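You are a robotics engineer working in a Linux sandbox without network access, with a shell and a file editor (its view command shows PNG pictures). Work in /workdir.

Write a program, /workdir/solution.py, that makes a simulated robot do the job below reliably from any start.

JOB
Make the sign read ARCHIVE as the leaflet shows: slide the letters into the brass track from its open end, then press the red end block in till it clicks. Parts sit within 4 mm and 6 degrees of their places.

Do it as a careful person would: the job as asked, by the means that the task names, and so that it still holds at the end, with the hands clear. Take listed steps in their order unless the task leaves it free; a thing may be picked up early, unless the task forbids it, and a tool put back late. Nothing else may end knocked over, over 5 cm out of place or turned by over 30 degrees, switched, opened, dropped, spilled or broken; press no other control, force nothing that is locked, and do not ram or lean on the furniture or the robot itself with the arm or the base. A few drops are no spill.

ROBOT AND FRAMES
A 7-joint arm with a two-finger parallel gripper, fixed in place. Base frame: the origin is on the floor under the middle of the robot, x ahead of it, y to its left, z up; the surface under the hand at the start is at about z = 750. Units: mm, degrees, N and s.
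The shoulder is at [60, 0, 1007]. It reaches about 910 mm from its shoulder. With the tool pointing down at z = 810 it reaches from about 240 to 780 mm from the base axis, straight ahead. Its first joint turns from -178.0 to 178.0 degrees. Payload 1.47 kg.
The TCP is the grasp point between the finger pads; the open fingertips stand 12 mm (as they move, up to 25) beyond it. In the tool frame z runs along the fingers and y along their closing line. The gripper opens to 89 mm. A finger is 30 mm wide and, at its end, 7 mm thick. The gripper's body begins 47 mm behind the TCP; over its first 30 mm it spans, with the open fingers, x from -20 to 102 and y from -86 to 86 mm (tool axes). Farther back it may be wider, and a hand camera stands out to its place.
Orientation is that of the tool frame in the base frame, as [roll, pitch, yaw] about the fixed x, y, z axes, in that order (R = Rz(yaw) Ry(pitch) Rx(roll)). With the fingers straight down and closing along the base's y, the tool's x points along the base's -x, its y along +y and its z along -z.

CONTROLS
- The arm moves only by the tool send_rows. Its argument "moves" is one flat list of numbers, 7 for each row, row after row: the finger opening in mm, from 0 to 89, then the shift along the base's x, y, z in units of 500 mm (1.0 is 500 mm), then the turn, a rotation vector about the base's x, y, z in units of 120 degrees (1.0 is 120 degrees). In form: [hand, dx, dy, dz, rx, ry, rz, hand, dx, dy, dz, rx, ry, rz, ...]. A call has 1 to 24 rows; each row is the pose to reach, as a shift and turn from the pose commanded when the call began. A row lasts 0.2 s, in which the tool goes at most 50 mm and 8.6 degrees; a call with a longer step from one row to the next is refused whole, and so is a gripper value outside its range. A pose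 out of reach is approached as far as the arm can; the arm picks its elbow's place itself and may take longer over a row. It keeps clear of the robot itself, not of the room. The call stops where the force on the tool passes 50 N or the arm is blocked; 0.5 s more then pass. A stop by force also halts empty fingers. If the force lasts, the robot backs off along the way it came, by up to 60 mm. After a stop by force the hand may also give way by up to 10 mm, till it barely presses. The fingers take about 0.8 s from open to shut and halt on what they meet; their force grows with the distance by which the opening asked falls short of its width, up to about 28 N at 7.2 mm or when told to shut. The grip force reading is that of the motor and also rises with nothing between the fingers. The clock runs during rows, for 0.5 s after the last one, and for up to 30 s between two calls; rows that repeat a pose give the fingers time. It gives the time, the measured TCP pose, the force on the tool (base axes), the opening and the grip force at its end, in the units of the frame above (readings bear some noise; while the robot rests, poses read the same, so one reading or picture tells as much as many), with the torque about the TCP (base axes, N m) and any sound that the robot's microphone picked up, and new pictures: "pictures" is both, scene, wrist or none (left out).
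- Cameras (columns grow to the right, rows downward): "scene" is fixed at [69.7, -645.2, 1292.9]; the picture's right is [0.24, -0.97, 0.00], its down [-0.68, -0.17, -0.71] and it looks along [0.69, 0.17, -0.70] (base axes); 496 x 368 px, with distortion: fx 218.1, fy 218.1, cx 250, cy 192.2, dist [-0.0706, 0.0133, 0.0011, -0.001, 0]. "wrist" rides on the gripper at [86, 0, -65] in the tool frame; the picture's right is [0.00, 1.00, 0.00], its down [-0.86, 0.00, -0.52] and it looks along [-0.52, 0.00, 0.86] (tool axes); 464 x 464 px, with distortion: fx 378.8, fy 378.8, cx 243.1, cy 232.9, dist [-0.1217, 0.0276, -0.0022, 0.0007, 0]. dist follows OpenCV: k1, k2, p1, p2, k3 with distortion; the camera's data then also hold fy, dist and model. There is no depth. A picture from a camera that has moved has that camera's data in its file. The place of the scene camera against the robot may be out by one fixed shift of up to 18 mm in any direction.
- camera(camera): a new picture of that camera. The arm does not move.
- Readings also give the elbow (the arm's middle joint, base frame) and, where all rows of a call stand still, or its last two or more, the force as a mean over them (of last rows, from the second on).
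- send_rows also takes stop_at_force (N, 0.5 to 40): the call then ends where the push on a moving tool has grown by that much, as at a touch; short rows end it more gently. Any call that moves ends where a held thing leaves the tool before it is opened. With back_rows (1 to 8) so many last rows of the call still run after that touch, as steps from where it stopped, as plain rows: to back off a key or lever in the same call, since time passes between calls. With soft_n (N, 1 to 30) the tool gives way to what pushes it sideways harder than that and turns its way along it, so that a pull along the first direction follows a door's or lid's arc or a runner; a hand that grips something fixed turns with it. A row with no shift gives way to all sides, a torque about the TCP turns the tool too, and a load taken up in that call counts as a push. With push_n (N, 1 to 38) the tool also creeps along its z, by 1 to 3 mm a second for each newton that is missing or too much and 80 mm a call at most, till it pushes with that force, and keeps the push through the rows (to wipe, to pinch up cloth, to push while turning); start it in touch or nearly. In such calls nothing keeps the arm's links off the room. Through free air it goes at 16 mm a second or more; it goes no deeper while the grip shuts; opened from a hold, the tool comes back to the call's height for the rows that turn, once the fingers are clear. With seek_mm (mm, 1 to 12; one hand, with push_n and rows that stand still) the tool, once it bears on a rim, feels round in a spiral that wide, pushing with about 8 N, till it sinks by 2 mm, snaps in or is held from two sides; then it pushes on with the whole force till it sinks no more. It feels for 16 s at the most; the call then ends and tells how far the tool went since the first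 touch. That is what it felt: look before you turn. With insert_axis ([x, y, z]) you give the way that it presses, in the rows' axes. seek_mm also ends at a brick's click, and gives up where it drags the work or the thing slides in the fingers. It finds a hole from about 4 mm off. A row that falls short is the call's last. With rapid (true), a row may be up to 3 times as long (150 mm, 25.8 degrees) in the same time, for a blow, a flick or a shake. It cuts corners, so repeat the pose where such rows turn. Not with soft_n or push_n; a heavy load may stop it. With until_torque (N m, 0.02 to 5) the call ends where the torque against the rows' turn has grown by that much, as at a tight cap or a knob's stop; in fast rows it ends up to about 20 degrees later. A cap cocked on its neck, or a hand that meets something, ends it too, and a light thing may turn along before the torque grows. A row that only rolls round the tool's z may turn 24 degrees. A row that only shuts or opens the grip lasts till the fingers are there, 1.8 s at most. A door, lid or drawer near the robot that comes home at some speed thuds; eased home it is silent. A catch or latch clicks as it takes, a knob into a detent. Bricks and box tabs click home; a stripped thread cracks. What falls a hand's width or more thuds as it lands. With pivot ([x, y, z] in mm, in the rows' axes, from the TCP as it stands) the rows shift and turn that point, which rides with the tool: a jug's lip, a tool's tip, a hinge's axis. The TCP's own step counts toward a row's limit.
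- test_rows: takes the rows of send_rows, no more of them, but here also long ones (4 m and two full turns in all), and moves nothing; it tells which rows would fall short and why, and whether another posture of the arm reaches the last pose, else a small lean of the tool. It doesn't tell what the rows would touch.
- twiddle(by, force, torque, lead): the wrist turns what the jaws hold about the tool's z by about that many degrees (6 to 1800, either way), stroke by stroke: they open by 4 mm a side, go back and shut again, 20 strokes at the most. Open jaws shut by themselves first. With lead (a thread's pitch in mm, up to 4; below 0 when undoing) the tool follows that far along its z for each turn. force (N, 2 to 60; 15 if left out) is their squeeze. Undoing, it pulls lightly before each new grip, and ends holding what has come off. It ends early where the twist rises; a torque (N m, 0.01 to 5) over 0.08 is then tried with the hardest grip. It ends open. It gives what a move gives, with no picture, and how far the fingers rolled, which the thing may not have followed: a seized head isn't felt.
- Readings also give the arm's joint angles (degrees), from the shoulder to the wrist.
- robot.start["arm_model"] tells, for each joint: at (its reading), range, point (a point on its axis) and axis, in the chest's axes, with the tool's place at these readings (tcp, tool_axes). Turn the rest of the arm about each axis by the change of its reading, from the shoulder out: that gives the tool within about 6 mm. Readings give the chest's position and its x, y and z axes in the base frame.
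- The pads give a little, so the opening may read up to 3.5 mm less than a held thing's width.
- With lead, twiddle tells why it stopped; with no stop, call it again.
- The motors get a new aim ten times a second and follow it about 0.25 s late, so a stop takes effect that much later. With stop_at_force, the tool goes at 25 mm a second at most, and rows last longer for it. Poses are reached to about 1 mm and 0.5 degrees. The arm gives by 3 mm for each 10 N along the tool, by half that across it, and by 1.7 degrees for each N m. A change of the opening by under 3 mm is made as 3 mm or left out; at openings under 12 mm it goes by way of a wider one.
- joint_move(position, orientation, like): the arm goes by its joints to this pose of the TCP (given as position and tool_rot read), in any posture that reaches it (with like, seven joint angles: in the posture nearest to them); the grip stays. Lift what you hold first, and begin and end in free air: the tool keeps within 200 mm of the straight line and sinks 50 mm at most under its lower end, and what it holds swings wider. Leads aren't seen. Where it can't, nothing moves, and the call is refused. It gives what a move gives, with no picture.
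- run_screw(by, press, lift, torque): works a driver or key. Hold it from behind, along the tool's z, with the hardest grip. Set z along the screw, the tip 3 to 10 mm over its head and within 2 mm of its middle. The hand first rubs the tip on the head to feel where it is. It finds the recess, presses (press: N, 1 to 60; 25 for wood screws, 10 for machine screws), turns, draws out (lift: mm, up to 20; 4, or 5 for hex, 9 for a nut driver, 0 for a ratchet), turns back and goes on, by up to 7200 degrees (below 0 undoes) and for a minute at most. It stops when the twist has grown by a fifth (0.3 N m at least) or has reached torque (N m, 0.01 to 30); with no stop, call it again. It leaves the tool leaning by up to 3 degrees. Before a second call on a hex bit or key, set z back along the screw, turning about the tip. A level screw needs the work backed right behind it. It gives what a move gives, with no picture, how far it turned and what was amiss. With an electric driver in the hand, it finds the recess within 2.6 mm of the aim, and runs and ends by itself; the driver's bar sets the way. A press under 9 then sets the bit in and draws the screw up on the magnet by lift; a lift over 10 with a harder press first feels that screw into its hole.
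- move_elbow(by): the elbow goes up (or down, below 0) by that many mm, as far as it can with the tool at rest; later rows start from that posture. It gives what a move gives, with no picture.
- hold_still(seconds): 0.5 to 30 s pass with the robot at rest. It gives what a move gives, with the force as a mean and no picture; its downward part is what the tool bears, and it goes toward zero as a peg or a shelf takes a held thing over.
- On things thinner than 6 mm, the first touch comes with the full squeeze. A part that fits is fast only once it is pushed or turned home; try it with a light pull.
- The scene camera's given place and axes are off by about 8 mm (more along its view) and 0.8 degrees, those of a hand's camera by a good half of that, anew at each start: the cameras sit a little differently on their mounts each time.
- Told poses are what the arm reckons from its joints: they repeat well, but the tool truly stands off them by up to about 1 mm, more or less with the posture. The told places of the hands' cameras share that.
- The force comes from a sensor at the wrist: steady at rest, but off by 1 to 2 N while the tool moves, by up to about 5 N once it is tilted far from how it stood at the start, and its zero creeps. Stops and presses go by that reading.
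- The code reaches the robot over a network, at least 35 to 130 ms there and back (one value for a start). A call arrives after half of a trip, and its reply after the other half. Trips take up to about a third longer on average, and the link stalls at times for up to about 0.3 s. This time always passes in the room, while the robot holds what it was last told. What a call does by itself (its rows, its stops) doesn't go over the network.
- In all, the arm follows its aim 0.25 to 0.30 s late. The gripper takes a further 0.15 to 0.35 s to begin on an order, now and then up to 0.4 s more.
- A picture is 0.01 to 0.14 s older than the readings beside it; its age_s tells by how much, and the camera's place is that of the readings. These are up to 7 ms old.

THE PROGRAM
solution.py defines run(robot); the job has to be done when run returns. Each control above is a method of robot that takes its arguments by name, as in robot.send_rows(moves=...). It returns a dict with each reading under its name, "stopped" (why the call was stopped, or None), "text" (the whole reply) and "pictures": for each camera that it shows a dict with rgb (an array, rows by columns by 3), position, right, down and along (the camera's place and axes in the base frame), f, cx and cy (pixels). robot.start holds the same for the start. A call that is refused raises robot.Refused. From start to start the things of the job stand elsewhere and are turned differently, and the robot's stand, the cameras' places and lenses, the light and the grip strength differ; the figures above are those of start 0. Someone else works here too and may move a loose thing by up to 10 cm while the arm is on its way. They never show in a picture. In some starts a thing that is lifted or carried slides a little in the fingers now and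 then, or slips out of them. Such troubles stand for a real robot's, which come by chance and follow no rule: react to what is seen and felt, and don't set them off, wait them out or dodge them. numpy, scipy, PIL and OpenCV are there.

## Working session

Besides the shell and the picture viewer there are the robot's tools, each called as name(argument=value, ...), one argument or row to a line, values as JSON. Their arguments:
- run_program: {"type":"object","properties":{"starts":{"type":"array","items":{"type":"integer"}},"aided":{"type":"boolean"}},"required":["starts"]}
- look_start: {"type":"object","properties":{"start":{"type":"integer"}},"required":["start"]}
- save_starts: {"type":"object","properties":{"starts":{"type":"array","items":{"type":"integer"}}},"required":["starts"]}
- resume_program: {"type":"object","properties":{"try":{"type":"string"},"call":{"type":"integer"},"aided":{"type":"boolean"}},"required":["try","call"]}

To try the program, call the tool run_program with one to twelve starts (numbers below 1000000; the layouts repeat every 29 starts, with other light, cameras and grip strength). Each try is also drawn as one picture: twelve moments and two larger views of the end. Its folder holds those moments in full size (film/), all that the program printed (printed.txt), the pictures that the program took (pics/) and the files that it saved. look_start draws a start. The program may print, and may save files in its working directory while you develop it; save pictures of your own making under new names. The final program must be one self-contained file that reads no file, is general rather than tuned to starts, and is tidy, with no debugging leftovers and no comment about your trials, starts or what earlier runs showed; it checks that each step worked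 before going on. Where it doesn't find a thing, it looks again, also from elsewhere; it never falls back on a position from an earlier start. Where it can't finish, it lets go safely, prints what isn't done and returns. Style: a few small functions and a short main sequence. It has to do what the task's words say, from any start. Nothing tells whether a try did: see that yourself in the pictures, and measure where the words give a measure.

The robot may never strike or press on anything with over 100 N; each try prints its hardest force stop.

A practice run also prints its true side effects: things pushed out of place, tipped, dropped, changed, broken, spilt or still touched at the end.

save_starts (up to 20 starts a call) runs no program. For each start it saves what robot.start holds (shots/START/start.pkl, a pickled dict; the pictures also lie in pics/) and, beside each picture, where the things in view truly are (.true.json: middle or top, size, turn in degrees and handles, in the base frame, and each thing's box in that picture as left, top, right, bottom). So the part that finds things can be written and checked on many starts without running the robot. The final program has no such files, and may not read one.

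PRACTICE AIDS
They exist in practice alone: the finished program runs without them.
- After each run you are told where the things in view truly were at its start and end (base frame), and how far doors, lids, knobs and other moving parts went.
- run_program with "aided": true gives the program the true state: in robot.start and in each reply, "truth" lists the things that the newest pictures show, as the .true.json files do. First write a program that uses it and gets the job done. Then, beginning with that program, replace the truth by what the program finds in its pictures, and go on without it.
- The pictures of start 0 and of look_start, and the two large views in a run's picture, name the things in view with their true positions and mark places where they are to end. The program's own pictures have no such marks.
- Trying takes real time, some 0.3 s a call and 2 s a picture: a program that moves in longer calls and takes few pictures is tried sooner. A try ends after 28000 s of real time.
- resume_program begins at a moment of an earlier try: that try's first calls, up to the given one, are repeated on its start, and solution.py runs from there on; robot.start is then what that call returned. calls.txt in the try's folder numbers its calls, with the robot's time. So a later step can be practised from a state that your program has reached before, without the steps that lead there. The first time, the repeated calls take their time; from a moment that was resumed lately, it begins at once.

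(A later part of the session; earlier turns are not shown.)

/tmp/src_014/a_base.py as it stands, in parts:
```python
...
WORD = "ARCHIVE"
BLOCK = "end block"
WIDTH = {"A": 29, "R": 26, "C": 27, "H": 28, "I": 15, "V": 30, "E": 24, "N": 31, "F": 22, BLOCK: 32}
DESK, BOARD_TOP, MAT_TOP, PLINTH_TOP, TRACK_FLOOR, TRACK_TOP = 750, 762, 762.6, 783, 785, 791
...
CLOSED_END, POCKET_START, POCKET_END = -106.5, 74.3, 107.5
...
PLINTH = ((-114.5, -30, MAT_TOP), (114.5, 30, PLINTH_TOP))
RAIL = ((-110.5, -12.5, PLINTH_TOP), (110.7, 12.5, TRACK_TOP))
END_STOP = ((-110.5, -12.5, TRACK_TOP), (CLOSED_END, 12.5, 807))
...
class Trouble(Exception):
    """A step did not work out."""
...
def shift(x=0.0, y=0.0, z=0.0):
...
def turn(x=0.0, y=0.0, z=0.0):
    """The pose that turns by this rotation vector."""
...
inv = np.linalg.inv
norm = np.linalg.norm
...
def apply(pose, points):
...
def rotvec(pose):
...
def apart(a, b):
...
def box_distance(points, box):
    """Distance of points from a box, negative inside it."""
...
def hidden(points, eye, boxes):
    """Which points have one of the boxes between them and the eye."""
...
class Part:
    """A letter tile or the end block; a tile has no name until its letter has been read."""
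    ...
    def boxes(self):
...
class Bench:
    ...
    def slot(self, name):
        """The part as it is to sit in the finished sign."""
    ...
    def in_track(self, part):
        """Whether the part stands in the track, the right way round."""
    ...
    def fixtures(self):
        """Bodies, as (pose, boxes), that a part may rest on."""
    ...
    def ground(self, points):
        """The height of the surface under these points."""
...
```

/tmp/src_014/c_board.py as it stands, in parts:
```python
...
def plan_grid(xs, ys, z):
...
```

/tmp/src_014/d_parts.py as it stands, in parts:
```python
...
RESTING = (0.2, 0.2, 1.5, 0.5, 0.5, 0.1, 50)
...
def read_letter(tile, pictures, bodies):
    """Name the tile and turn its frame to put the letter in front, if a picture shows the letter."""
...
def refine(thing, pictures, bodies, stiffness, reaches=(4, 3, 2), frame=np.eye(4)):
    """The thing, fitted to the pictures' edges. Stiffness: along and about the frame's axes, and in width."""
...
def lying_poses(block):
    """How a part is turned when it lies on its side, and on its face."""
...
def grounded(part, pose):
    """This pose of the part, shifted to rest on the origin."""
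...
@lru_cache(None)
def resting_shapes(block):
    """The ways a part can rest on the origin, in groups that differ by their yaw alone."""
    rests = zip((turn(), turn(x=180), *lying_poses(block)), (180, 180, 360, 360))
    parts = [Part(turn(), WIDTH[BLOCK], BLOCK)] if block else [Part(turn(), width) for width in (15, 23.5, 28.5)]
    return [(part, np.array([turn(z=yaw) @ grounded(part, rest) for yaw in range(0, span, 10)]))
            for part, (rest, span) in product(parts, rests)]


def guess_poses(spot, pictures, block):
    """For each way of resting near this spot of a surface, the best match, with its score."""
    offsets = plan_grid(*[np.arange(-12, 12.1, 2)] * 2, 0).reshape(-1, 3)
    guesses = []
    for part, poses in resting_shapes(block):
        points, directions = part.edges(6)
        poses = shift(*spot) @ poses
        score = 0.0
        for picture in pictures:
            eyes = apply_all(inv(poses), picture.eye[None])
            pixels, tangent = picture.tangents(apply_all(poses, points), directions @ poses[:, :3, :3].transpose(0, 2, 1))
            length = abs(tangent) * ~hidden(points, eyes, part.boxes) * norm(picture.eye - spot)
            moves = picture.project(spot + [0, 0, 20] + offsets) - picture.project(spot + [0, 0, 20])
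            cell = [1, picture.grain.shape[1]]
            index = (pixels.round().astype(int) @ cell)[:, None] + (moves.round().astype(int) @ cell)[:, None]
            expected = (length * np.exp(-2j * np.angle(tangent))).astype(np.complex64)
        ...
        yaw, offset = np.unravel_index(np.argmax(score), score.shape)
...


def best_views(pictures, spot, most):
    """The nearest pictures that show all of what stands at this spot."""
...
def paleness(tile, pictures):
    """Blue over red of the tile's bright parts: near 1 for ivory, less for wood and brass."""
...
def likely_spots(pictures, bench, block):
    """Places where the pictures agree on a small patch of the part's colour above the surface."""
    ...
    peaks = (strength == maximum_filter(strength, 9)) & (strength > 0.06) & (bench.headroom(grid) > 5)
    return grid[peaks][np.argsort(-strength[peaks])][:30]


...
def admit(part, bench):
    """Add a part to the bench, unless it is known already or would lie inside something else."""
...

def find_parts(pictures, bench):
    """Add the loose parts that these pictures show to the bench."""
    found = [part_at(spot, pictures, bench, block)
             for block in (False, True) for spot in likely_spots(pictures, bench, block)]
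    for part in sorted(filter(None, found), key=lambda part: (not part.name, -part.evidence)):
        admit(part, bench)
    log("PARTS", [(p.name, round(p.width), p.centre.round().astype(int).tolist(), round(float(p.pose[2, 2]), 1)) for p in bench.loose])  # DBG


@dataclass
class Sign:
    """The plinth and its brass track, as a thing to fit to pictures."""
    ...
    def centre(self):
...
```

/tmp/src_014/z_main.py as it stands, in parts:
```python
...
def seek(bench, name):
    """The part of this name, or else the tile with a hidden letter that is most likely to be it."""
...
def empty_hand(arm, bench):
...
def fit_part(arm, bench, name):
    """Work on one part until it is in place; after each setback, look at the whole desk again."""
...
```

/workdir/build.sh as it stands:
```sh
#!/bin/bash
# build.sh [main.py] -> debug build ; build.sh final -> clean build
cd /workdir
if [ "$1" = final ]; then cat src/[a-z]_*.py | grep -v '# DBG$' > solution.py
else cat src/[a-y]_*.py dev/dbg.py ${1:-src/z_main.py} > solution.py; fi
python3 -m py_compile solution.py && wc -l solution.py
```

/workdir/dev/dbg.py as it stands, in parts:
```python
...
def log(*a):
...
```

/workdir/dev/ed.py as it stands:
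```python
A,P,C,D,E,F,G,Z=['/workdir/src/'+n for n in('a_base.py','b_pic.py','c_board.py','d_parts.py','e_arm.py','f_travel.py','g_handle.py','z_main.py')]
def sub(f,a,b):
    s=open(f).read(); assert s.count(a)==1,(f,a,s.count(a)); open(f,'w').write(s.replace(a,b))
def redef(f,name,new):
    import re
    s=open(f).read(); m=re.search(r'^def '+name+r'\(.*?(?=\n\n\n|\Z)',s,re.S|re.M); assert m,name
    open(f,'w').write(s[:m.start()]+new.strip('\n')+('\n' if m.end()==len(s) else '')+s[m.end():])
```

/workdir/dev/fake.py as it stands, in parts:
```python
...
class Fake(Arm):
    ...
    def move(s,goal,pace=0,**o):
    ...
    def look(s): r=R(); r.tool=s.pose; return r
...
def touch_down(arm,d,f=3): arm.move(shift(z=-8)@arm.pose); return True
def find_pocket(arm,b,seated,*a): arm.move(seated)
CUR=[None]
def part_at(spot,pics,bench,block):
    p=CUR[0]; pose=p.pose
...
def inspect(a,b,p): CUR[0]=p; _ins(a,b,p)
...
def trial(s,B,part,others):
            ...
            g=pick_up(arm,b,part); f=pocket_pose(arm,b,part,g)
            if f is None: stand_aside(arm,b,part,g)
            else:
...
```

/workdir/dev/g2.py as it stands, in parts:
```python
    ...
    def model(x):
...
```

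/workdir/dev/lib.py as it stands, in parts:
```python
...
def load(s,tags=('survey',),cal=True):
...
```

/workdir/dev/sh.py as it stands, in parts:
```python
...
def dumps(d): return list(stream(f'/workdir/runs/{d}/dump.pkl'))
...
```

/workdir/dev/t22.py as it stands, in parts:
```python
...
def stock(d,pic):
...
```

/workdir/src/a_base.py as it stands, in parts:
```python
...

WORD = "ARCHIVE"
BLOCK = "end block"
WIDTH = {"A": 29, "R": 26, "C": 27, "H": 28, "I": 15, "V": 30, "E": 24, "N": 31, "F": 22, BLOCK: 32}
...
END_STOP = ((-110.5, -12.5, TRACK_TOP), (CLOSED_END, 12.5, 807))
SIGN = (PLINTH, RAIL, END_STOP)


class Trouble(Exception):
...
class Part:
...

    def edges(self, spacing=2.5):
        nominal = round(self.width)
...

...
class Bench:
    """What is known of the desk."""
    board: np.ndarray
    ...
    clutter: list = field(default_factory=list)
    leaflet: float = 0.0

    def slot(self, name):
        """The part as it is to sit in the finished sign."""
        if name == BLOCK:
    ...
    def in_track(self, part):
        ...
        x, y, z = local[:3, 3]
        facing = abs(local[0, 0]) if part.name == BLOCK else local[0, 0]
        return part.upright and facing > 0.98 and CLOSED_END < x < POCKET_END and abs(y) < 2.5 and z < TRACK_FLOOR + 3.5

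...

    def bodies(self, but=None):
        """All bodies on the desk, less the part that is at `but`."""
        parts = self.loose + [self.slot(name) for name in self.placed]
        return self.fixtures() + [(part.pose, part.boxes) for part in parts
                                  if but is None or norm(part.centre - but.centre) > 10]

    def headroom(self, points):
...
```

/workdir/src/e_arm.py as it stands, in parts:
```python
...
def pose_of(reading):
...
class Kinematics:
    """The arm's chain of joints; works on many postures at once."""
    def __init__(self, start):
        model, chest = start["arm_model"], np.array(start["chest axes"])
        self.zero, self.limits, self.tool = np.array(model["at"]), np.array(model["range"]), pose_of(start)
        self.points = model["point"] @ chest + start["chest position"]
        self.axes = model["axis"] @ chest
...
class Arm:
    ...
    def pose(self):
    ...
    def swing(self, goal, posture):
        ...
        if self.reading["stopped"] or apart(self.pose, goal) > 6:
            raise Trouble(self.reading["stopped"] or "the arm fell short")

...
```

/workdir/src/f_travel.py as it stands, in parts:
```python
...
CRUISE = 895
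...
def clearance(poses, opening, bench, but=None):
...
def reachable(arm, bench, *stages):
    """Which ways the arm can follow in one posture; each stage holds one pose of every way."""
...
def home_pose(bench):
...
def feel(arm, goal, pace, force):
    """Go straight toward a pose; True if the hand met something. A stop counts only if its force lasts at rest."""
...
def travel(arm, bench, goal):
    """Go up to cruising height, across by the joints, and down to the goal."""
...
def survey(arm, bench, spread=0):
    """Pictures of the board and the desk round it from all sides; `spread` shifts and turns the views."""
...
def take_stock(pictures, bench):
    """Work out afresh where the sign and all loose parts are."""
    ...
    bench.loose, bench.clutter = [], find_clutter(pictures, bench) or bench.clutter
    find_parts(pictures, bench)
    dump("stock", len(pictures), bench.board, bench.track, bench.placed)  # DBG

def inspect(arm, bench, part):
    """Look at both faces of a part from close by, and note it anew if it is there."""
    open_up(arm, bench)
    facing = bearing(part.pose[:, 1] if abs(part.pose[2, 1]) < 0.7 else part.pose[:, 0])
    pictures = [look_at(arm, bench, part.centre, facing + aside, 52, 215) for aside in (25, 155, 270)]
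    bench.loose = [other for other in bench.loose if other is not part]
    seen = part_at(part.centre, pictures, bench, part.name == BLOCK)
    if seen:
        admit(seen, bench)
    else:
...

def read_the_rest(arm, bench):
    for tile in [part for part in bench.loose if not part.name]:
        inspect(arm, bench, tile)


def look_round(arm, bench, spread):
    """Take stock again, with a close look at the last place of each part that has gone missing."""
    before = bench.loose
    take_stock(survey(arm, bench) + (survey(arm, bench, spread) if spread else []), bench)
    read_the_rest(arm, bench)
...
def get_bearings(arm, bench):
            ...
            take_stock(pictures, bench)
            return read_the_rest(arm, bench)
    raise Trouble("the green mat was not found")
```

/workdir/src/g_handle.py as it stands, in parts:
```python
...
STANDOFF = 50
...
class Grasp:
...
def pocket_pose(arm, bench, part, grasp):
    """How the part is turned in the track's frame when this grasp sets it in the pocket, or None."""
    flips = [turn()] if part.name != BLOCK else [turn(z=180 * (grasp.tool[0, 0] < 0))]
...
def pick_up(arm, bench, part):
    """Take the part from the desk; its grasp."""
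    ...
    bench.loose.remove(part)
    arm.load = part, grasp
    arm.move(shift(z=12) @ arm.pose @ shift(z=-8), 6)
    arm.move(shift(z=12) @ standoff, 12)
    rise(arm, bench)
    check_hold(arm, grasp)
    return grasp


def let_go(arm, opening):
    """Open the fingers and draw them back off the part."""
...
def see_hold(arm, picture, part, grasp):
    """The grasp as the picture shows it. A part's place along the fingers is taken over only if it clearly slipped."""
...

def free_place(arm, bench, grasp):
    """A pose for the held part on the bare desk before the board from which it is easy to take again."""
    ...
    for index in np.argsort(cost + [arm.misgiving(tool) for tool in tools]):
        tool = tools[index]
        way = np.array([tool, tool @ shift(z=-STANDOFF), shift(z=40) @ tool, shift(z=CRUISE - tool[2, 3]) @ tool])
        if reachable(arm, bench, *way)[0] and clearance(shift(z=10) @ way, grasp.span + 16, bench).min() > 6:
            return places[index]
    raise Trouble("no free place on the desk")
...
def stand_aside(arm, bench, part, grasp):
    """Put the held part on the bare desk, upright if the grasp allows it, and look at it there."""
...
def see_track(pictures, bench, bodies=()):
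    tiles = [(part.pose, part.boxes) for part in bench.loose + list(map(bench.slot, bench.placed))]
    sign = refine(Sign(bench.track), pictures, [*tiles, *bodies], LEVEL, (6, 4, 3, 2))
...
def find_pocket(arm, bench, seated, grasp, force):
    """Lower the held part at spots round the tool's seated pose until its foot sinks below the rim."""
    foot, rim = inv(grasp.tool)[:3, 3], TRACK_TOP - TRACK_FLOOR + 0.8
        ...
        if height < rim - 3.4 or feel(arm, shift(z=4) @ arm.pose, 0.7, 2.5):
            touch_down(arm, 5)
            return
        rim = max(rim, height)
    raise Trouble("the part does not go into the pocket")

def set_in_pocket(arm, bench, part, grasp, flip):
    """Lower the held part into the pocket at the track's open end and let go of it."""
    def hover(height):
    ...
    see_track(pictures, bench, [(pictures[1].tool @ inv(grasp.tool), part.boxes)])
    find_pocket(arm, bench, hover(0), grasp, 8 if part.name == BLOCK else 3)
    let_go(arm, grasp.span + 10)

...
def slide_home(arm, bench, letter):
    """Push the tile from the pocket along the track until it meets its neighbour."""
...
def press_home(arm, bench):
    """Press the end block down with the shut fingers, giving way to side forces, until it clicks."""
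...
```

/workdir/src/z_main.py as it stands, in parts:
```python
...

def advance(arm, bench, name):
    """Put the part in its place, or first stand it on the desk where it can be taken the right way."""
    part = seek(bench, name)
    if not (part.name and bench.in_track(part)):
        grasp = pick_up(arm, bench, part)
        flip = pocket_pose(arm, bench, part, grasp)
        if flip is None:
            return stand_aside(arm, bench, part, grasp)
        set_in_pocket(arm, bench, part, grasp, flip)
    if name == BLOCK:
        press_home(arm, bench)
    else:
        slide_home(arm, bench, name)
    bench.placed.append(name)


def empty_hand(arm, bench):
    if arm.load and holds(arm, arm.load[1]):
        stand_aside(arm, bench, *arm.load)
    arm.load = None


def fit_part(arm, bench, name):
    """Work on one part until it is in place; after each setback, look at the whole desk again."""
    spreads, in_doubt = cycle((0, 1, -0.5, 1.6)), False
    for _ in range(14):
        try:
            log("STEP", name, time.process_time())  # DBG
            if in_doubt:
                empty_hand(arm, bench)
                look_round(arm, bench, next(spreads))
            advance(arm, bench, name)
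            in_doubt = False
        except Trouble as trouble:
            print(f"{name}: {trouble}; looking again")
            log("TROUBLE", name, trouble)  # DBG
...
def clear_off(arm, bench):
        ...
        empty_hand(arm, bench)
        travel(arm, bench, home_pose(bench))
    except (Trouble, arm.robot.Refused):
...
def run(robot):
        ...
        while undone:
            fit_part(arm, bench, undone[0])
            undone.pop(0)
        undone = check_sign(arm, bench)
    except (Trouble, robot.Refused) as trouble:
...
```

View /tmp/a.png

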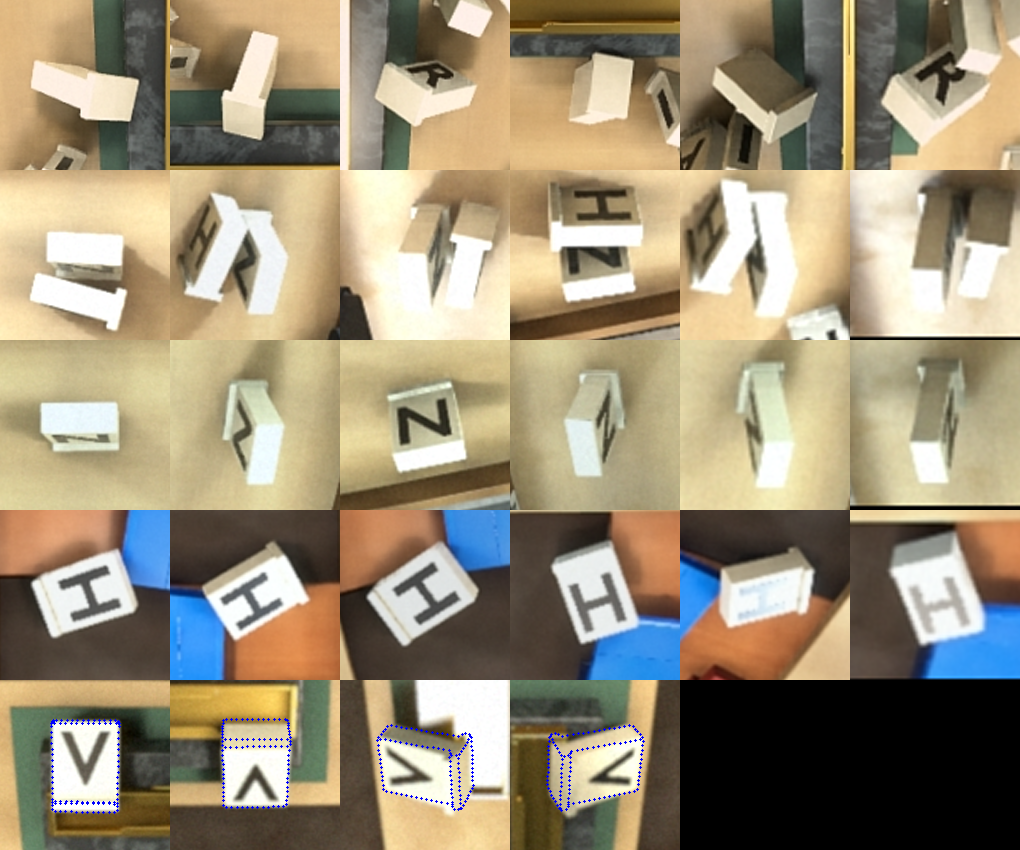

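```bash
cd /workdir; python3 - <<'E'
exec(open('/workdir/dev/ed.py').read())
redef(D,'resting_shapes','''
def resting_shapes(block, leaning):
    """The ways a part can rest, or else lean, on the origin, in groups that differ by their yaw alone."""
    side, face = lying_poses(block)
    rests, widths = zip((turn(), turn(x=180), side, face), (180, 180, 360, 360)), (15, 23.5, 27, 30)
    if leaning:
        tilts = [turn(x=by) for by in (25, 42, 59, 76, 115, 133, 152)] + [turn(y=by) for by in (25, 45, 65, 118, 135, 155)]
        rests, widths = product(tilts + [turn(y=by) @ face for by in (-62, -42, -22, 22, 42, 62)], [360]), (15, 27)
    parts = [Part(turn(), WIDTH[BLOCK], BLOCK)] if block else [Part(turn(), width) for width in widths]
    return [(part, np.array([turn(z=yaw) @ grounded(part, rest) for yaw in range(0, span, 10)]))
            for part, (rest, span) in product(parts, rests)]
''')
sub(D,'def guess_poses(spot, pictures, block):','def guess_poses(spot, pictures, shapes):')
sub(D,'for part, poses in resting_shapes(block):','for part, poses in shapes:')
redef(D,'part_at','''
def best_fit(spot, pictures, bench, shapes):
    """The one of these shapes, on any surface near the spot, that the pictures bear out best."""
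    levels = set(bench.ground(spot + plan_grid((-12, 0, 12), (-12, 0, 12), 0)).ravel())
    guesses = [guess for level in levels for guess in guess_poses(np.r_[spot[:2], level], pictures[:5], shapes)]
    return max((refine(part, pictures, bench.bodies(), RESTING[:6] + (50 if part.name else 0.3,), (4, 3, 3, 2))
                for _, part in sorted(guesses, key=lambda guess: -guess[0])[:5]), key=lambda part: part.evidence)


def part_at(spot, pictures, bench, block, thorough):
    """The tile or block that explains the edges at this spot, or None; if thorough, it may lean or be half hidden."""
    near = best_views(pictures, np.r_[spot[:2], bench.ground(spot)], 6)
    if len(near) < 2:
        return None
    part = best_fit(spot, near, bench, resting_shapes(block, False))
    if thorough:
        leaning = best_fit(spot, near, bench, resting_shapes(block, True))
        log("lean", round(part.evidence), round(leaning.evidence))  # DBG
        part = leaning if leaning.evidence > 1.1 * part.evidence + 10 else part
    if not block:
        read_letter(part, pictures, bench.bodies())
    log("cand", apply(inv(bench.board), part.centre).round(), part.name, round(part.width, 1), "up", part.pose[2, :3], "fit", part.dbg2, round(part.evidence), len(near), "pale %.2f" % paleness(part, near), getattr(part, "dbg", ""))  # DBG
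    if part.name:
        return part if part.fit > (0.35 if thorough else 0.5) else None
    return part if part.fit > (0.47 if thorough else 0.55) and part.evidence > 60 and paleness(part, near) > 0.6 else None
''')
redef(D,'find_parts','''
def find_parts(pictures, bench):
    """Add the loose parts that these pictures show to the bench: first the plain ones, then the awkward ones."""
    spots = {block: likely_spots(pictures, bench, block) for block in (False, True)}
    for thorough, most in ((False, 20), (True, 5)):
        found = [part_at(spot, pictures, bench, block, thorough)
                 for block in spots for spot in list(filter(bench.vacant, spots[block]))[:most]]
        for part in sorted(filter(None, found), key=lambda part: (not part.name, -part.evidence)):
            admit(part, bench)
    log("PARTS", [(p.name, round(p.width), p.centre.round().astype(int).tolist(), round(float(p.pose[2, 2]), 1)) for p in bench.loose])  # DBG
''')
sub(D,'[np.argsort(-strength[peaks])][:30]','[np.argsort(-strength[peaks])]')
sub(A,'''    def bodies(self, but=None):
        """All bodies on the desk, less the part that is at `but`."""
        parts = self.loose + [self.slot(name) for name in self.placed]
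        return self.fixtures() + [(part.pose, part.boxes) for part in parts
                                  if but is None or norm(part.centre - but.centre) > 10]
''','''    def parts(self):
        return self.loose + [self.slot(name) for name in self.placed]

    def bodies(self, but=None):
        """All bodies on the desk, less the part that is at `but`."""
        return self.fixtures() + [(part.pose, part.boxes) for part in self.parts()
                                  if but is None or norm(part.centre - but.centre) > 10]

    def vacant(self, spot):
        """Whether no known part is at this spot, seen from above."""
        column = np.linspace([*spot[:2], DESK], [*spot[:2], DESK + 80], 17)
        return all(box_distance(apply(inv(part.pose), column), part.boxes[1]).min() > 4 for part in self.parts())
''')
sub(F,'part_at(part.centre, pictures, bench, part.name == BLOCK)','part_at(part.centre, pictures, bench, part.name == BLOCK, thorough=True)')
sub(G,'for part in bench.loose + list(map(bench.slot, bench.placed))]','for part in bench.parts()]')
sub('/workdir/dev/fake.py','def part_at(spot,pics,bench,block):','def part_at(spot,pics,bench,block,thorough):')
E
cd dev; cat > t25.py <<'E'
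# offline re-run of all stock-takes vs truth: t25.py part nparts runs...
import sys; AA=sys.argv[1:]; sys.argv=['x']
exec(open('t22.py').read())
jobs=[]
for d in sorted(sum((glob.glob(f'/workdir/runs/{a}*') for a in AA[2:]),[])):
    d=d.split('/')[-1]; T={}
    for t,k,a in dumps(d):
        if t=='truth':
            for x in a[0]: T[x['name']]=x
        if t=='stock': jobs.append((d,k,dict(T)))
N=0;t0=time.time(); jobs=jobs[int(AA[0])::int(AA[1])]
for d,k,T in jobs:
    pics,b=stock(d,k); find_parts(pics,b); used=set()
    for n,x in T.items():
        nm=BLOCK if n==BLOCK else n.split()[1].upper() if n.startswith('letter') else None
        if not nm or nm in b.placed: continue
        c=np.array(x['centre']); p=min(b.loose,key=lambda p:norm(c-p.centre)); e=norm(c-p.centre); N+=1
        tl=np.degrees(np.arccos(min(p.pose[2,2],1)))
        if e<15: used.add(p)
        if e>15: print(d[4:],k,nm,apply(inv(b.board),c).round(),x['tilt'],'MISSED views',len(best_views(pics,c-[0,0,10],9)))
        elif e>2.5 or abs(tl-x['tilt'])>6 or p.name not in(nm,None): print(d[4:],k,nm,p.name,f'err {e:.1f} tilt {tl:.0f} vs',x['tilt'],round(p.fit,2))
    for p in set(b.loose)-used: print(d[4:],k,'FALSE',p.name,apply(inv(b.board),p.centre).round(),round(p.fit,2),round(p.evidence))
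print(N,'parts',round((time.time()-t0)/len(jobs),1),'s each')
E
export OMP_NUM_THREADS=1 OPENBLAS_NUM_THREADS=1; (python3 t25.py 0 2 013 014 015 > /tmp/f1.txt 2>&1 &); timeout 560 python3 t25.py 1 2 013 014 015; sleep 10; cat /tmp/f1.txt
```

```text
start35 160 F [135.  97. 782.] 0 MISSED views 9
start42 92 H H err 7.1 tilt 88 vs 67 0.55
173 parts 12.7 s each
```

```bash
cd /workdir/dev; sleep 20; cat /tmp/f1.txt; cat > t24.py <<'E'
import sys; sys.argv=['x']
exec(open('t22.py').read())
for d,pic,c,blk in (('014_start35',160,(135,97,762),0),('014_start42',92,(316,39,750),0),('014_start42',54,(316,39,750),0),('015_start5',71,(48,48,762),0)):
    pics,b=stock(d,pic); w=apply(b.board,c); sp=likely_spots(pics,b,bool(blk)); ds=norm((sp-w)[:,:2],axis=1)
    print(d,c,'views',len(best_views(pics,w,30)),'nearest',ds.argmin(),ds.min().round())
    VERB[0]=1; t=time.time(); p=part_at(sp[ds.argmin()],pics,b,bool(blk),True); VERB[0]=0
E
python3 t24.py
```

```text
start17 80 end block [ -56. -279.  758.] 102 MISSED views 0
start17 167 end block [ 234. -201.  762.] 0 MISSED views 1
start35 122 V [ 155. -144.  770.] 0 MISSED views 1
start19 67 V V err 2.2 tilt 105 vs 116 0.59
start21 71 F [135.  97. 782.] 0 MISSED views 6
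158 parts 12.8 s each
014_start35 (135, 97, 762) views 10 nearest 14 1.0
lean 145 29
cand [135.  97. 780.] F 22 up [0.01 0.01 1.  ] fit [0.72 0.46 0.46] 145 6 pale 0.90 [(0.4, 'E'), (0.72, 'F')]
014_start42 (316, 39, 750) views 12 nearest 0 4.0
lean 146 302
cand [316.  40. 766.] H 28 up [-0.01 -0.93  0.38] fit [0.66 0.61 0.8 ] 302 6 pale 1.01 [(0.55, 'N'), (0.97, 'H')]
014_start42 (316, 39, 750) views 6 nearest 0 4.0
lean 94 255
cand [317.  40. 766.] H 28 up [ 0.04 -0.91  0.42] fit [0.6  0.5  0.75] 255 6 pale 1.02 [(0.57, 'N'), (0.94, 'H')]
015_start5 (48, 48, 762) views 6 nearest 5 7.0
lean 5 310
cand [ 48.  49. 785.] R 26 up [ 0.74 -0.01 -0.67] fit [0.76 0.69 0.84] 310 6 pale 0.82 [(0.4, 'E'), (0.77, 'R')]
```

```bash
cd /workdir; python3 - <<'E'
exec(open('/workdir/dev/ed.py').read())
sub(D,'''    if thorough:
        leaning''','''    if thorough or 0.35 < part.fit < 0.62:
        leaning''')
sub(D,'(0.35 if thorough else 0.5)','0.35')
sub(D,'(0.47 if thorough else 0.55)','0.48')
sub(D,'or None; if thorough, it may lean or be half hidden."""','or None."""')
sub(D,'(False, 20), (True, 5)','(False, 25), (True, 5)')
E
cd dev; export OMP_NUM_THREADS=1 OPENBLAS_NUM_THREADS=1; python3 t25.py 0 2 013 014 015 > /tmp/f1.txt 2>&1 & timeout 560 python3 t25.py 1 2 013 014 015; wait; cat /tmp/f1.txt
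```

```text
173 parts 17.5 s each
start17 80 end block [ -56. -279.  758.] 102 MISSED views 0
start17 167 end block [ 234. -201.  762.] 0 MISSED views 1
start35 122 V [ 155. -144.  770.] 0 MISSED views 1
start19 67 V V err 2.2 tilt 105 vs 116 0.59
158 parts 17.0 s each
```

```bash
cd /workdir; grep -n "def put_back\|def persist\|def put_down" src/*.py; python3 - <<'E'
exec(open('/workdir/dev/ed.py').read())
sub(A,'''SIGN = (PLINTH, RAIL, END_STOP)
''','''SIGN = (PLINTH, RAIL, END_STOP)
FINGER_ROOM = ((-110, -32, 779), (165, 32, 900))
''')
sub(A,'''    leaflet: float = 0.0
''','''    leaflet: float = 0.0
    spares: dict = field(default_factory=dict)
    upset: set = field(default_factory=set)
''')
sub(A,'''    """What is known of the desk."""''','''    """What is known of the desk. `spares` holds the first poses of the tiles that the word does not use."""''')
sub(A,'''        facing = abs(local[0, 0]) if part.name == BLOCK else local[0, 0]
        return part.upright and facing > 0.98 and CLOSED_END''','''        square = abs(local[0, 0]) > 0.98 if part.name == BLOCK else np.diag(local).min() > 0.992
        return part.upright and square and CLOSED_END''')
redef(G,'stand_aside','''
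def put_down(arm, bench, place=None):
    """Put the held part in this pose, or else on the bare desk as upright as it goes, and look at it there."""
    part, grasp = arm.load
    if place is None or not can_put(arm, bench, place, grasp):
        place = free_place(arm, bench, grasp)
    arm.tried.append(place @ grasp.tool)
    travel(arm, bench, shift(z=30) @ place @ grasp.tool)
    if not grasp.rough:
        grasp = see_hold(arm, arm.look(), part, grasp)
    if not feel(arm, shift(z=8) @ place @ grasp.tool, 4, 4):
        touch_down(arm, 20)
    log("PUT", (arm.pose - place @ grasp.tool)[:3, 3])  # DBG
    let_go(arm, grasp.span + 16)
    inspect(arm, bench, replace(part, pose=place))
''')
sub(G,'''        tool = tools[index]
        way = np.array([tool, tool @ shift(z=-STANDOFF), shift(z=40) @ tool, shift(z=CRUISE - tool[2, 3]) @ tool])
        if reachable(arm, bench, *way)[0] and clearance(shift(z=10) @ way, grasp.span + 16, bench).min() > 6:
''','''        if can_put(arm, bench, places[index], grasp):
''')
sub(G,'''def free_place(''','''def can_put(arm, bench, place, grasp):
    tool = place @ grasp.tool
    way = np.array([tool, tool @ shift(z=-STANDOFF), shift(z=40) @ tool, shift(z=CRUISE - tool[2, 3]) @ tool])
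    return reachable(arm, bench, *way)[0] and clearance(shift(z=6) @ way, grasp.span + 16, bench).min() > 6


def free_place(''')
sub(G,'''seated pose until its foot sinks below the rim."""''','''seated pose; True once its foot sinks below the rim."""''')
sub(G,'''            touch_down(arm, 5)
            return
        rim = max(rim, height)
    raise Trouble("the part does not go into the pocket")''','''            touch_down(arm, 5)
            return True
        rim = max(rim, height)
    return False''')
sub(G,'''    find_pocket(arm, bench, hover(0), grasp, 8 if part.name == BLOCK else 3)
''','''    arm.load = part, grasp
    if not find_pocket(arm, bench, hover(0), grasp, 8 if part.name == BLOCK else 3):
        put_down(arm, bench)
        if part.name == BLOCK:
            slide_home(arm, bench, WORD[-1])
        raise Trouble("the part does not go into the pocket")
''')
sub(F,'''            inspect(arm, bench, part)


def get_bearings''','''            inspect(arm, bench, part)
    for name, home in bench.spares.items():
        # A spare that stands upright well away from its place has been put there by someone else.
        if not any(part.name == name and part.upright and (part.is_at(home) or apart(part.pose, home) > 30)
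                   for part in bench.loose):
            bench.upset.add(name)


def get_bearings''')
sub(F,'''            return read_the_rest(arm, bench)
''','''            read_the_rest(arm, bench)
            bench.spares = {part.name: part.pose for part in bench.loose if part.name in SPARES and part.upright}
            return
''')
sub(A,'''WORD = "ARCHIVE"
''','''WORD, SPARES = "ARCHIVE", ("N", "F")
''')
sub(A,'''    def edges(self, spacing=2.5):''','''    def is_at(self, pose):
        return apart(self.pose, pose) < 30 and norm(rotvec(inv(pose) @ self.pose)) < 22

    def edges(self, spacing=2.5):''')
redef(Z,'advance','''
def advance(arm, bench, name):
    """One move toward getting the part into the sign; True once it is there.

    A part that is in the way, unread or not held right for the pocket is first put on the bare desk.
    """
    part = seek(bench, name)
    if not (part.name and bench.in_track(part)):
        in_the_way = [other for other in bench.loose if box_distance(apply(inv(bench.track), other.centre), FINGER_ROOM) < 0]
        part = next((other for other in in_the_way if other is not part), part)
        grasp = pick_up(arm, bench, part)
        flip = pocket_pose(arm, bench, part, grasp) if part.name == name else None
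        if flip is None:
            bench.upset |= {part.name} & set(bench.spares)
            put_down(arm, bench)
            return False
        set_in_pocket(arm, bench, part, grasp, flip)
    if name == BLOCK:
        press_home(arm, bench)
    else:
        slide_home(arm, bench, name)
    bench.loose = [other for other in bench.loose if other is not part]
    bench.placed.append(name)
    return True


def put_back(arm, bench, name):
    """One move toward standing a spare tile as it stood at first; True once it does."""
    part, home = seek(bench, name), bench.spares[name]
    if part.name and part.is_at(home):
        return True
    grasp = pick_up(arm, bench, part)
    put_down(arm, bench, home if part.name and grasp.fits_pocket else None)
    return False
''')
sub(Z,'stand_aside(arm, bench, *arm.load)','put_down(arm, bench)')
redef(Z,'fit_part','''
def persist(arm, bench, step, name):
    """Repeat a step on one part until it is done; after each setback, look at the whole desk again."""
    spreads, in_doubt = cycle((0, 0.4, -0.5, 1.2)), False
    arm.tried.clear()
    for _ in range(20):
        try:
            log("STEP", name, time.process_time())  # DBG
            if in_doubt:
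                empty_hand(arm, bench)
                look_round(arm, bench, next(spreads))
            if step(arm, bench, name):
                return
            in_doubt = False
        except Trouble as trouble:
            print(f"{name}: {trouble}; looking again")
            log("TROUBLE", name, trouble)  # DBG
            if _ > 10: break  # DBG
            in_doubt = True
    raise Trouble(f"{name} could not be put in place")
''')
sub(Z,'''            fit_part(arm, bench, undone[0])
            undone.pop(0)
''','''            persist(arm, bench, advance, undone[0])
            undone.pop(0)
        while bench.upset:
            persist(arm, bench, put_back, bench.upset.pop())
''')
sub(Z,'travel(arm, bench, home_pose(bench))','travel(arm, bench, shift(z=70) @ home_pose(bench))')
sub(F,'take_stock(survey(arm, bench) + (survey(arm, bench, spread) if spread else []), bench)','take_stock(survey(arm, bench, spread), bench)')
sub(E,'raise Trouble(self.reading["stopped"] or "the arm fell short")','raise Trouble((self.reading["stopped"] or "the arm fell short").split(";")[0])')
sub('/workdir/dev/fake.py','stand_aside(arm,b,part,g)','put_down(arm,b)')
sub('/workdir/dev/fake.py','arm.move(seated)','arm.move(seated); return True')
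E
./build.sh; cd dev; python3 fake.py true 22 25; tail -n1 ../runs/015*/calls.txt
```

```text
1587 solution.py
{'ok1': 14, 'ok2': 8, 'ok3': 4, 'ok4': 2} 40
==> ../runs/015_start16/calls.txt <==
232 416.9 s camera

==> ../runs/015_start19/calls.txt <==
457 756.1 s camera

==> ../runs/015_start21/calls.txt <==
245 419.2 s camera

==> ../runs/015_start5/calls.txt <==
231 394.3 s camera
```

resume_program(
  try="015_start5",
  call=183,
  aided=true,
)

```text
start 5: the program ran to its end; ended at 344 s after 4 calls; force stops 0; side effects: none; picture: runs/016_start5/film.png
truly, at the start (base frame, mm): letter a tile middle [446.0, -544.0, 782.0], turned -14.0 degrees; letter r tile middle [231.0, -660.0, 782.0], turned 125.0 degrees; letter c tile middle [320.0, -386.0, 770.0], turned 90.0 degrees; letter h tile middle [207.0, -593.0, 782.0], turned -115.0 degrees; letter i tile middle [400.0, -525.0, 782.0], turned -66.0 degrees; letter v tile middle [360.0, -346.0, 770.0], turned 70.0 degrees; letter e tile middle [641.0, -385.0, 782.0], turned 93.0 degrees; end block middle [266.0, -735.0, 770.0], turned 38.0 degrees; sign base middle [363.0, -476.0, 785.0], turned -135.0 degrees; letter n tile middle [509.0, -467.0, 782.0], turned -135.0 degrees; sign parts board middle [400.0, -513.0, 764.0], turned -135.0 degrees
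truly, at the end (base frame, mm): letter a tile middle [429.0, -532.0, 782.0], turned -9.0 degrees; letter r tile middle [363.0, -544.0, 785.0], turned -59.0 degrees; letter c tile middle [483.0, -467.0, 775.0], turned -42.0 degrees; letter h tile middle [104.0, -686.0, 764.0], turned -22.0 degrees; letter i tile middle [400.0, -525.0, 782.0], turned -66.0 degrees; letter v tile middle [476.0, -520.0, 770.0], turned 19.0 degrees; end block middle [140.0, -564.0, 762.0], turned 36.0 degrees; sign base middle [363.0, -476.0, 785.0], turned -135.0 degrees; sign parts board middle [400.0, -513.0, 764.0], turned -135.0 degrees; letter n tile middle [511.0, -468.0, 782.0], turned -128.0 degrees; letter f tile middle [336.0, -640.0, 782.0], turned -135.0 degrees; sign leaflet middle [592.0, -650.0, 883.0], turned -135.0 degrees
Stopped: the arm has no clear way
Not in place: A, R, C, H, I, V, E, end block
```

resume_program(
  try="015_start19",
  call=409,
  aided=true,
)

```text
start 19: the program ran to its end; ended at 708 s after 4 calls; force stops 0; side effects: none; picture: runs/017_start19/film.png
truly, at the start (base frame, mm): letter a tile middle [504.0, -474.0, 782.0], turned -179.0 degrees; letter r tile middle [206.0, -564.0, 782.0], turned -161.0 degrees; letter c tile middle [550.0, -260.0, 782.0], turned -149.0 degrees; letter h tile middle [266.0, -546.0, 782.0], turned 55.0 degrees; letter i tile middle [422.0, -514.0, 782.0], turned -3.0 degrees; letter v tile middle [349.0, -375.0, 770.0], turned -104.0 degrees; letter e tile middle [612.0, -423.0, 782.0], turned -95.0 degrees; end block middle [320.0, -597.0, 770.0], turned 139.0 degrees
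truly, at the end (base frame, mm): letter a tile middle [387.0, -247.0, 758.0], turned -97.0 degrees; letter r tile middle [208.0, -564.0, 782.0], turned -161.0 degrees; letter i tile middle [291.0, -596.0, 770.0], turned -43.0 degrees; letter v tile middle [314.0, -486.0, 792.0], turned 45.0 degrees; letter e tile middle [170.0, -658.0, 762.0], turned -109.0 degrees; end block middle [502.0, -446.0, 770.0], turned -18.0 degrees; sign base middle [398.0, -440.0, 785.0], turned -135.0 degrees; sign parts board middle [435.0, -477.0, 764.0], turned -135.0 degrees; letter n tile middle [545.0, -431.0, 782.0], turned -135.0 degrees; letter f tile middle [371.0, -605.0, 782.0], turned -135.0 degrees; sign leaflet middle [597.0, -646.0, 883.0], turned -136.0 degrees
truly, parts that move: stationery drawer slides from 0 (shut) to 270 (open) mm: 0 at the start, 0 to 0 on the way, 0 at the end
Stopped: the arm has no clear way
Not in place: A, R, C, H, I, V, E, end block
```

resume_program(
  try="015_start21",
  call=197,
  aided=true,
)

```text
start 21: the program ran to its end; ended at 367 s after 4 calls; force stops 0; side effects: none; picture: runs/018_start21/film.png
truly, at the start (base frame, mm): letter a tile middle [440.0, -544.0, 782.0], turned -33.0 degrees; letter r tile middle [234.0, -619.0, 782.0], turned 75.0 degrees; letter c tile middle [423.0, -295.0, 770.0], turned -172.0 degrees; letter h tile middle [139.0, -634.0, 782.0], turned -71.0 degrees; letter i tile middle [374.0, -547.0, 782.0], turned 114.0 degrees; letter v tile middle [330.0, -402.0, 770.0], turned 72.0 degrees; letter e tile middle [506.0, -390.0, 782.0], turned -154.0 degrees; end block middle [295.0, -667.0, 770.0], turned 74.0 degrees
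truly, at the end (base frame, mm): letter a tile middle [616.0, -278.0, 764.0], turned -146.0 degrees; letter r tile middle [477.0, -554.0, 782.0], turned 163.0 degrees; letter c tile middle [409.0, -254.0, 758.0], turned 79.0 degrees; letter h tile middle [500.0, -451.0, 776.0], turned 129.0 degrees; letter i tile middle [209.0, -433.0, 758.0], turned -60.0 degrees; letter v tile middle [506.0, -345.0, 770.0], turned 129.0 degrees; letter e tile middle [161.0, -523.0, 762.0], turned 137.0 degrees; end block middle [168.0, -633.0, 774.0], turned -8.0 degrees; sign base middle [363.0, -476.0, 785.0], turned -135.0 degrees; sign parts board middle [400.0, -513.0, 764.0], turned -135.0 degrees; letter n tile middle [510.0, -467.0, 782.0], turned -138.0 degrees; letter f tile middle [336.0, -640.0, 782.0], turned -135.0 degrees; sign leaflet middle [546.0, -701.0, 883.0], turned -135.0 degrees
truly, parts that move: stationery drawer slides from 0 (shut) to 270 (open) mm: 0 at the start, 0 to 0 on the way, 0 at the end; white-clipped folder cover turns from 0 (shut) to 182 (open) degrees: -0 at the start, -0 to -0 on the way, -0 at the end; manila folder cover turns from 0 (shut) to 182 (open) degrees: -0 at the start, -0 to -0 on the way, -0 at the end; navy folder cover turns from 0 (shut) to 182 (open) degrees: -0 at the start, -0 to -0 on the way, -0 at the end
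Stopped: the arm has no clear way
Not in place: A, R, C, H, I, V, E, end block
```

```bash
cd /workdir; cut -c1-170 runs/016_start5/log.txt; grep -h ^BOARD runs/01[3-8]*/log.txt | cut -c1-11 | tr '\n' ' '; python3 - <<'E'
import pickle,numpy as np
R=[pickle.load(open(f'/workdir/shots/{s}/start.pkl','rb')) for s in range(29)]
print(np.min([r['position']+r['joint angles'] for r in R],0),np.max([r['position']+r['joint angles'] for r in R],0))
E
```

```text
swing [-81. -19.  -1. 116.   3.  82.  38.] dq 130.0 t338.2 p[363.6, -492.5, 957.6] r[177.4, -1.4, 105.2] F[-0.1, -0.1, -0.2] g88.7/0.0 
pic 1
swing [-43. -21.   2. 115.   1.  86. 139.] dq 205.0 t343.7 p[363.3, -492.2, 957.4] r[-179.9, -3.1, 45.0] F[-0.1, -0.2, -0.1] g88.7/0.1 
pic 2
BOARD 0.708667 [ 358. -482.]
BOARD 0.746 BOARD 0.706 BOARD 0.849 BOARD 0.831 BOARD 0.764 BOARD 0.799 BOARD 0.874 BOARD 0.804 BOARD 0.852 BOARD 0.819 BOARD 0.825 BOARD 0.775 BOARD 0.773 BOARD 0.793 BOARD 0.741 BOARD 0.840 BOARD 0.708 BOARD 0.709 BOARD 0.779 [ -37.2 -522.7 1007.3 -100.6  -49.6  -66.8   82.1  -39.2   69.5 -163.4] [ 482.2   10.5 1115.1   79.8   10.9   56.   129.9   34.8   98.1  153.6]
```

```bash
cd /workdir; python3 - <<'E'
exec(open('/workdir/dev/ed.py').read())
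if 'tool_axes' not in open(E).read():
  sub(E,'''        self.zero, self.limits, self.tool = np.array(model["at"]), np.array(model["range"]), pose_of(start)
''','''        self.zero, self.limits = np.array(model["at"]), np.array(model["range"])
        self.tool = shift(*model["tcp"] @ chest + start["chest position"])
        self.tool[:3, :3] = Rotation.from_matrix((model["tool_axes"] @ chest).T).as_matrix()
''')
E
cd dev; python3 - <<'E'
exec(open('lib.py').read())
print(max(abs(Kinematics(r).tool-pose_of(r))[:3,:3].max() for r in [pickle.load(open(f'/workdir/shots/{s}/start.pkl','rb')) for s in range(29)]), max(apart(Kinematics(r).tool,pose_of(r)) for r in [pickle.load(open(f'/workdir/shots/{s}/start.pkl','rb')) for s in range(29)]))
E
cd ..; ./build.sh
```

```text
0.000847294993800899 0.46292303679983204
1589 solution.py
```

resume_program(
  try="015_start5",
  call=183,
  aided=true,
)

```text
start 5: the program ran to its end; ended at 1549 s after 659 calls; force stops 0; side effects: none; picture: runs/019_start5/film.png
truly, at the start (base frame, mm): letter a tile middle [446.0, -544.0, 782.0], turned -14.0 degrees; letter r tile middle [231.0, -660.0, 782.0], turned 125.0 degrees; letter c tile middle [320.0, -386.0, 770.0], turned 90.0 degrees; letter h tile middle [207.0, -593.0, 782.0], turned -115.0 degrees; letter i tile middle [400.0, -525.0, 782.0], turned -66.0 degrees; letter v tile middle [360.0, -346.0, 770.0], turned 70.0 degrees; letter e tile middle [641.0, -385.0, 782.0], turned 93.0 degrees; end block middle [266.0, -735.0, 770.0], turned 38.0 degrees; sign base middle [363.0, -476.0, 785.0], turned -135.0 degrees; letter n tile middle [509.0, -467.0, 782.0], turned -135.0 degrees; sign parts board middle [400.0, -513.0, 764.0],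 turned -135.0 degrees
truly, at the end (base frame, mm): letter a tile middle [428.0, -412.0, 805.0], turned -135.0 degrees; letter r tile middle [408.0, -431.0, 805.0], turned -135.0 degrees; letter c tile middle [390.0, -450.0, 805.0], turned -135.0 degrees; letter h tile middle [370.0, -469.0, 805.0], turned -135.0 degrees; letter i tile middle [355.0, -485.0, 805.0], turned -135.0 degrees; letter v tile middle [339.0, -500.0, 805.0], turned -135.0 degrees; letter e tile middle [320.0, -520.0, 805.0], turned -135.0 degrees; end block middle [299.0, -541.0, 797.0], turned 45.0 degrees; sign base middle [363.0, -476.0, 785.0], turned -135.0 degrees; sign parts board middle [400.0, -513.0, 764.0], turned -135.0 degrees; letter n tile middle [511.0, -468.0, 782.0], turned -128.0 degrees; letter f tile middle [336.0, -640.0, 782.0], turned -135.0 degrees; sign leaflet middle [592.0, -650.0, 883.0], turned -135.0 degrees
truly, parts that move: white-clipped folder cover turns from 0 (shut) to 182 (open) degrees: -0 at the start, -0 to -0 on the way, -0 at the end; navy folder cover turns from 0 (shut) to 182 (open) degrees: -0 at the start, -0 to -0 on the way, -0 at the end; manila folder cover turns from 0 (shut) to 182 (open) degrees: -0 at the start, -0 to -0 on the way, -0 at the end
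The sign reads ARCHIVE and the end block is home.
```

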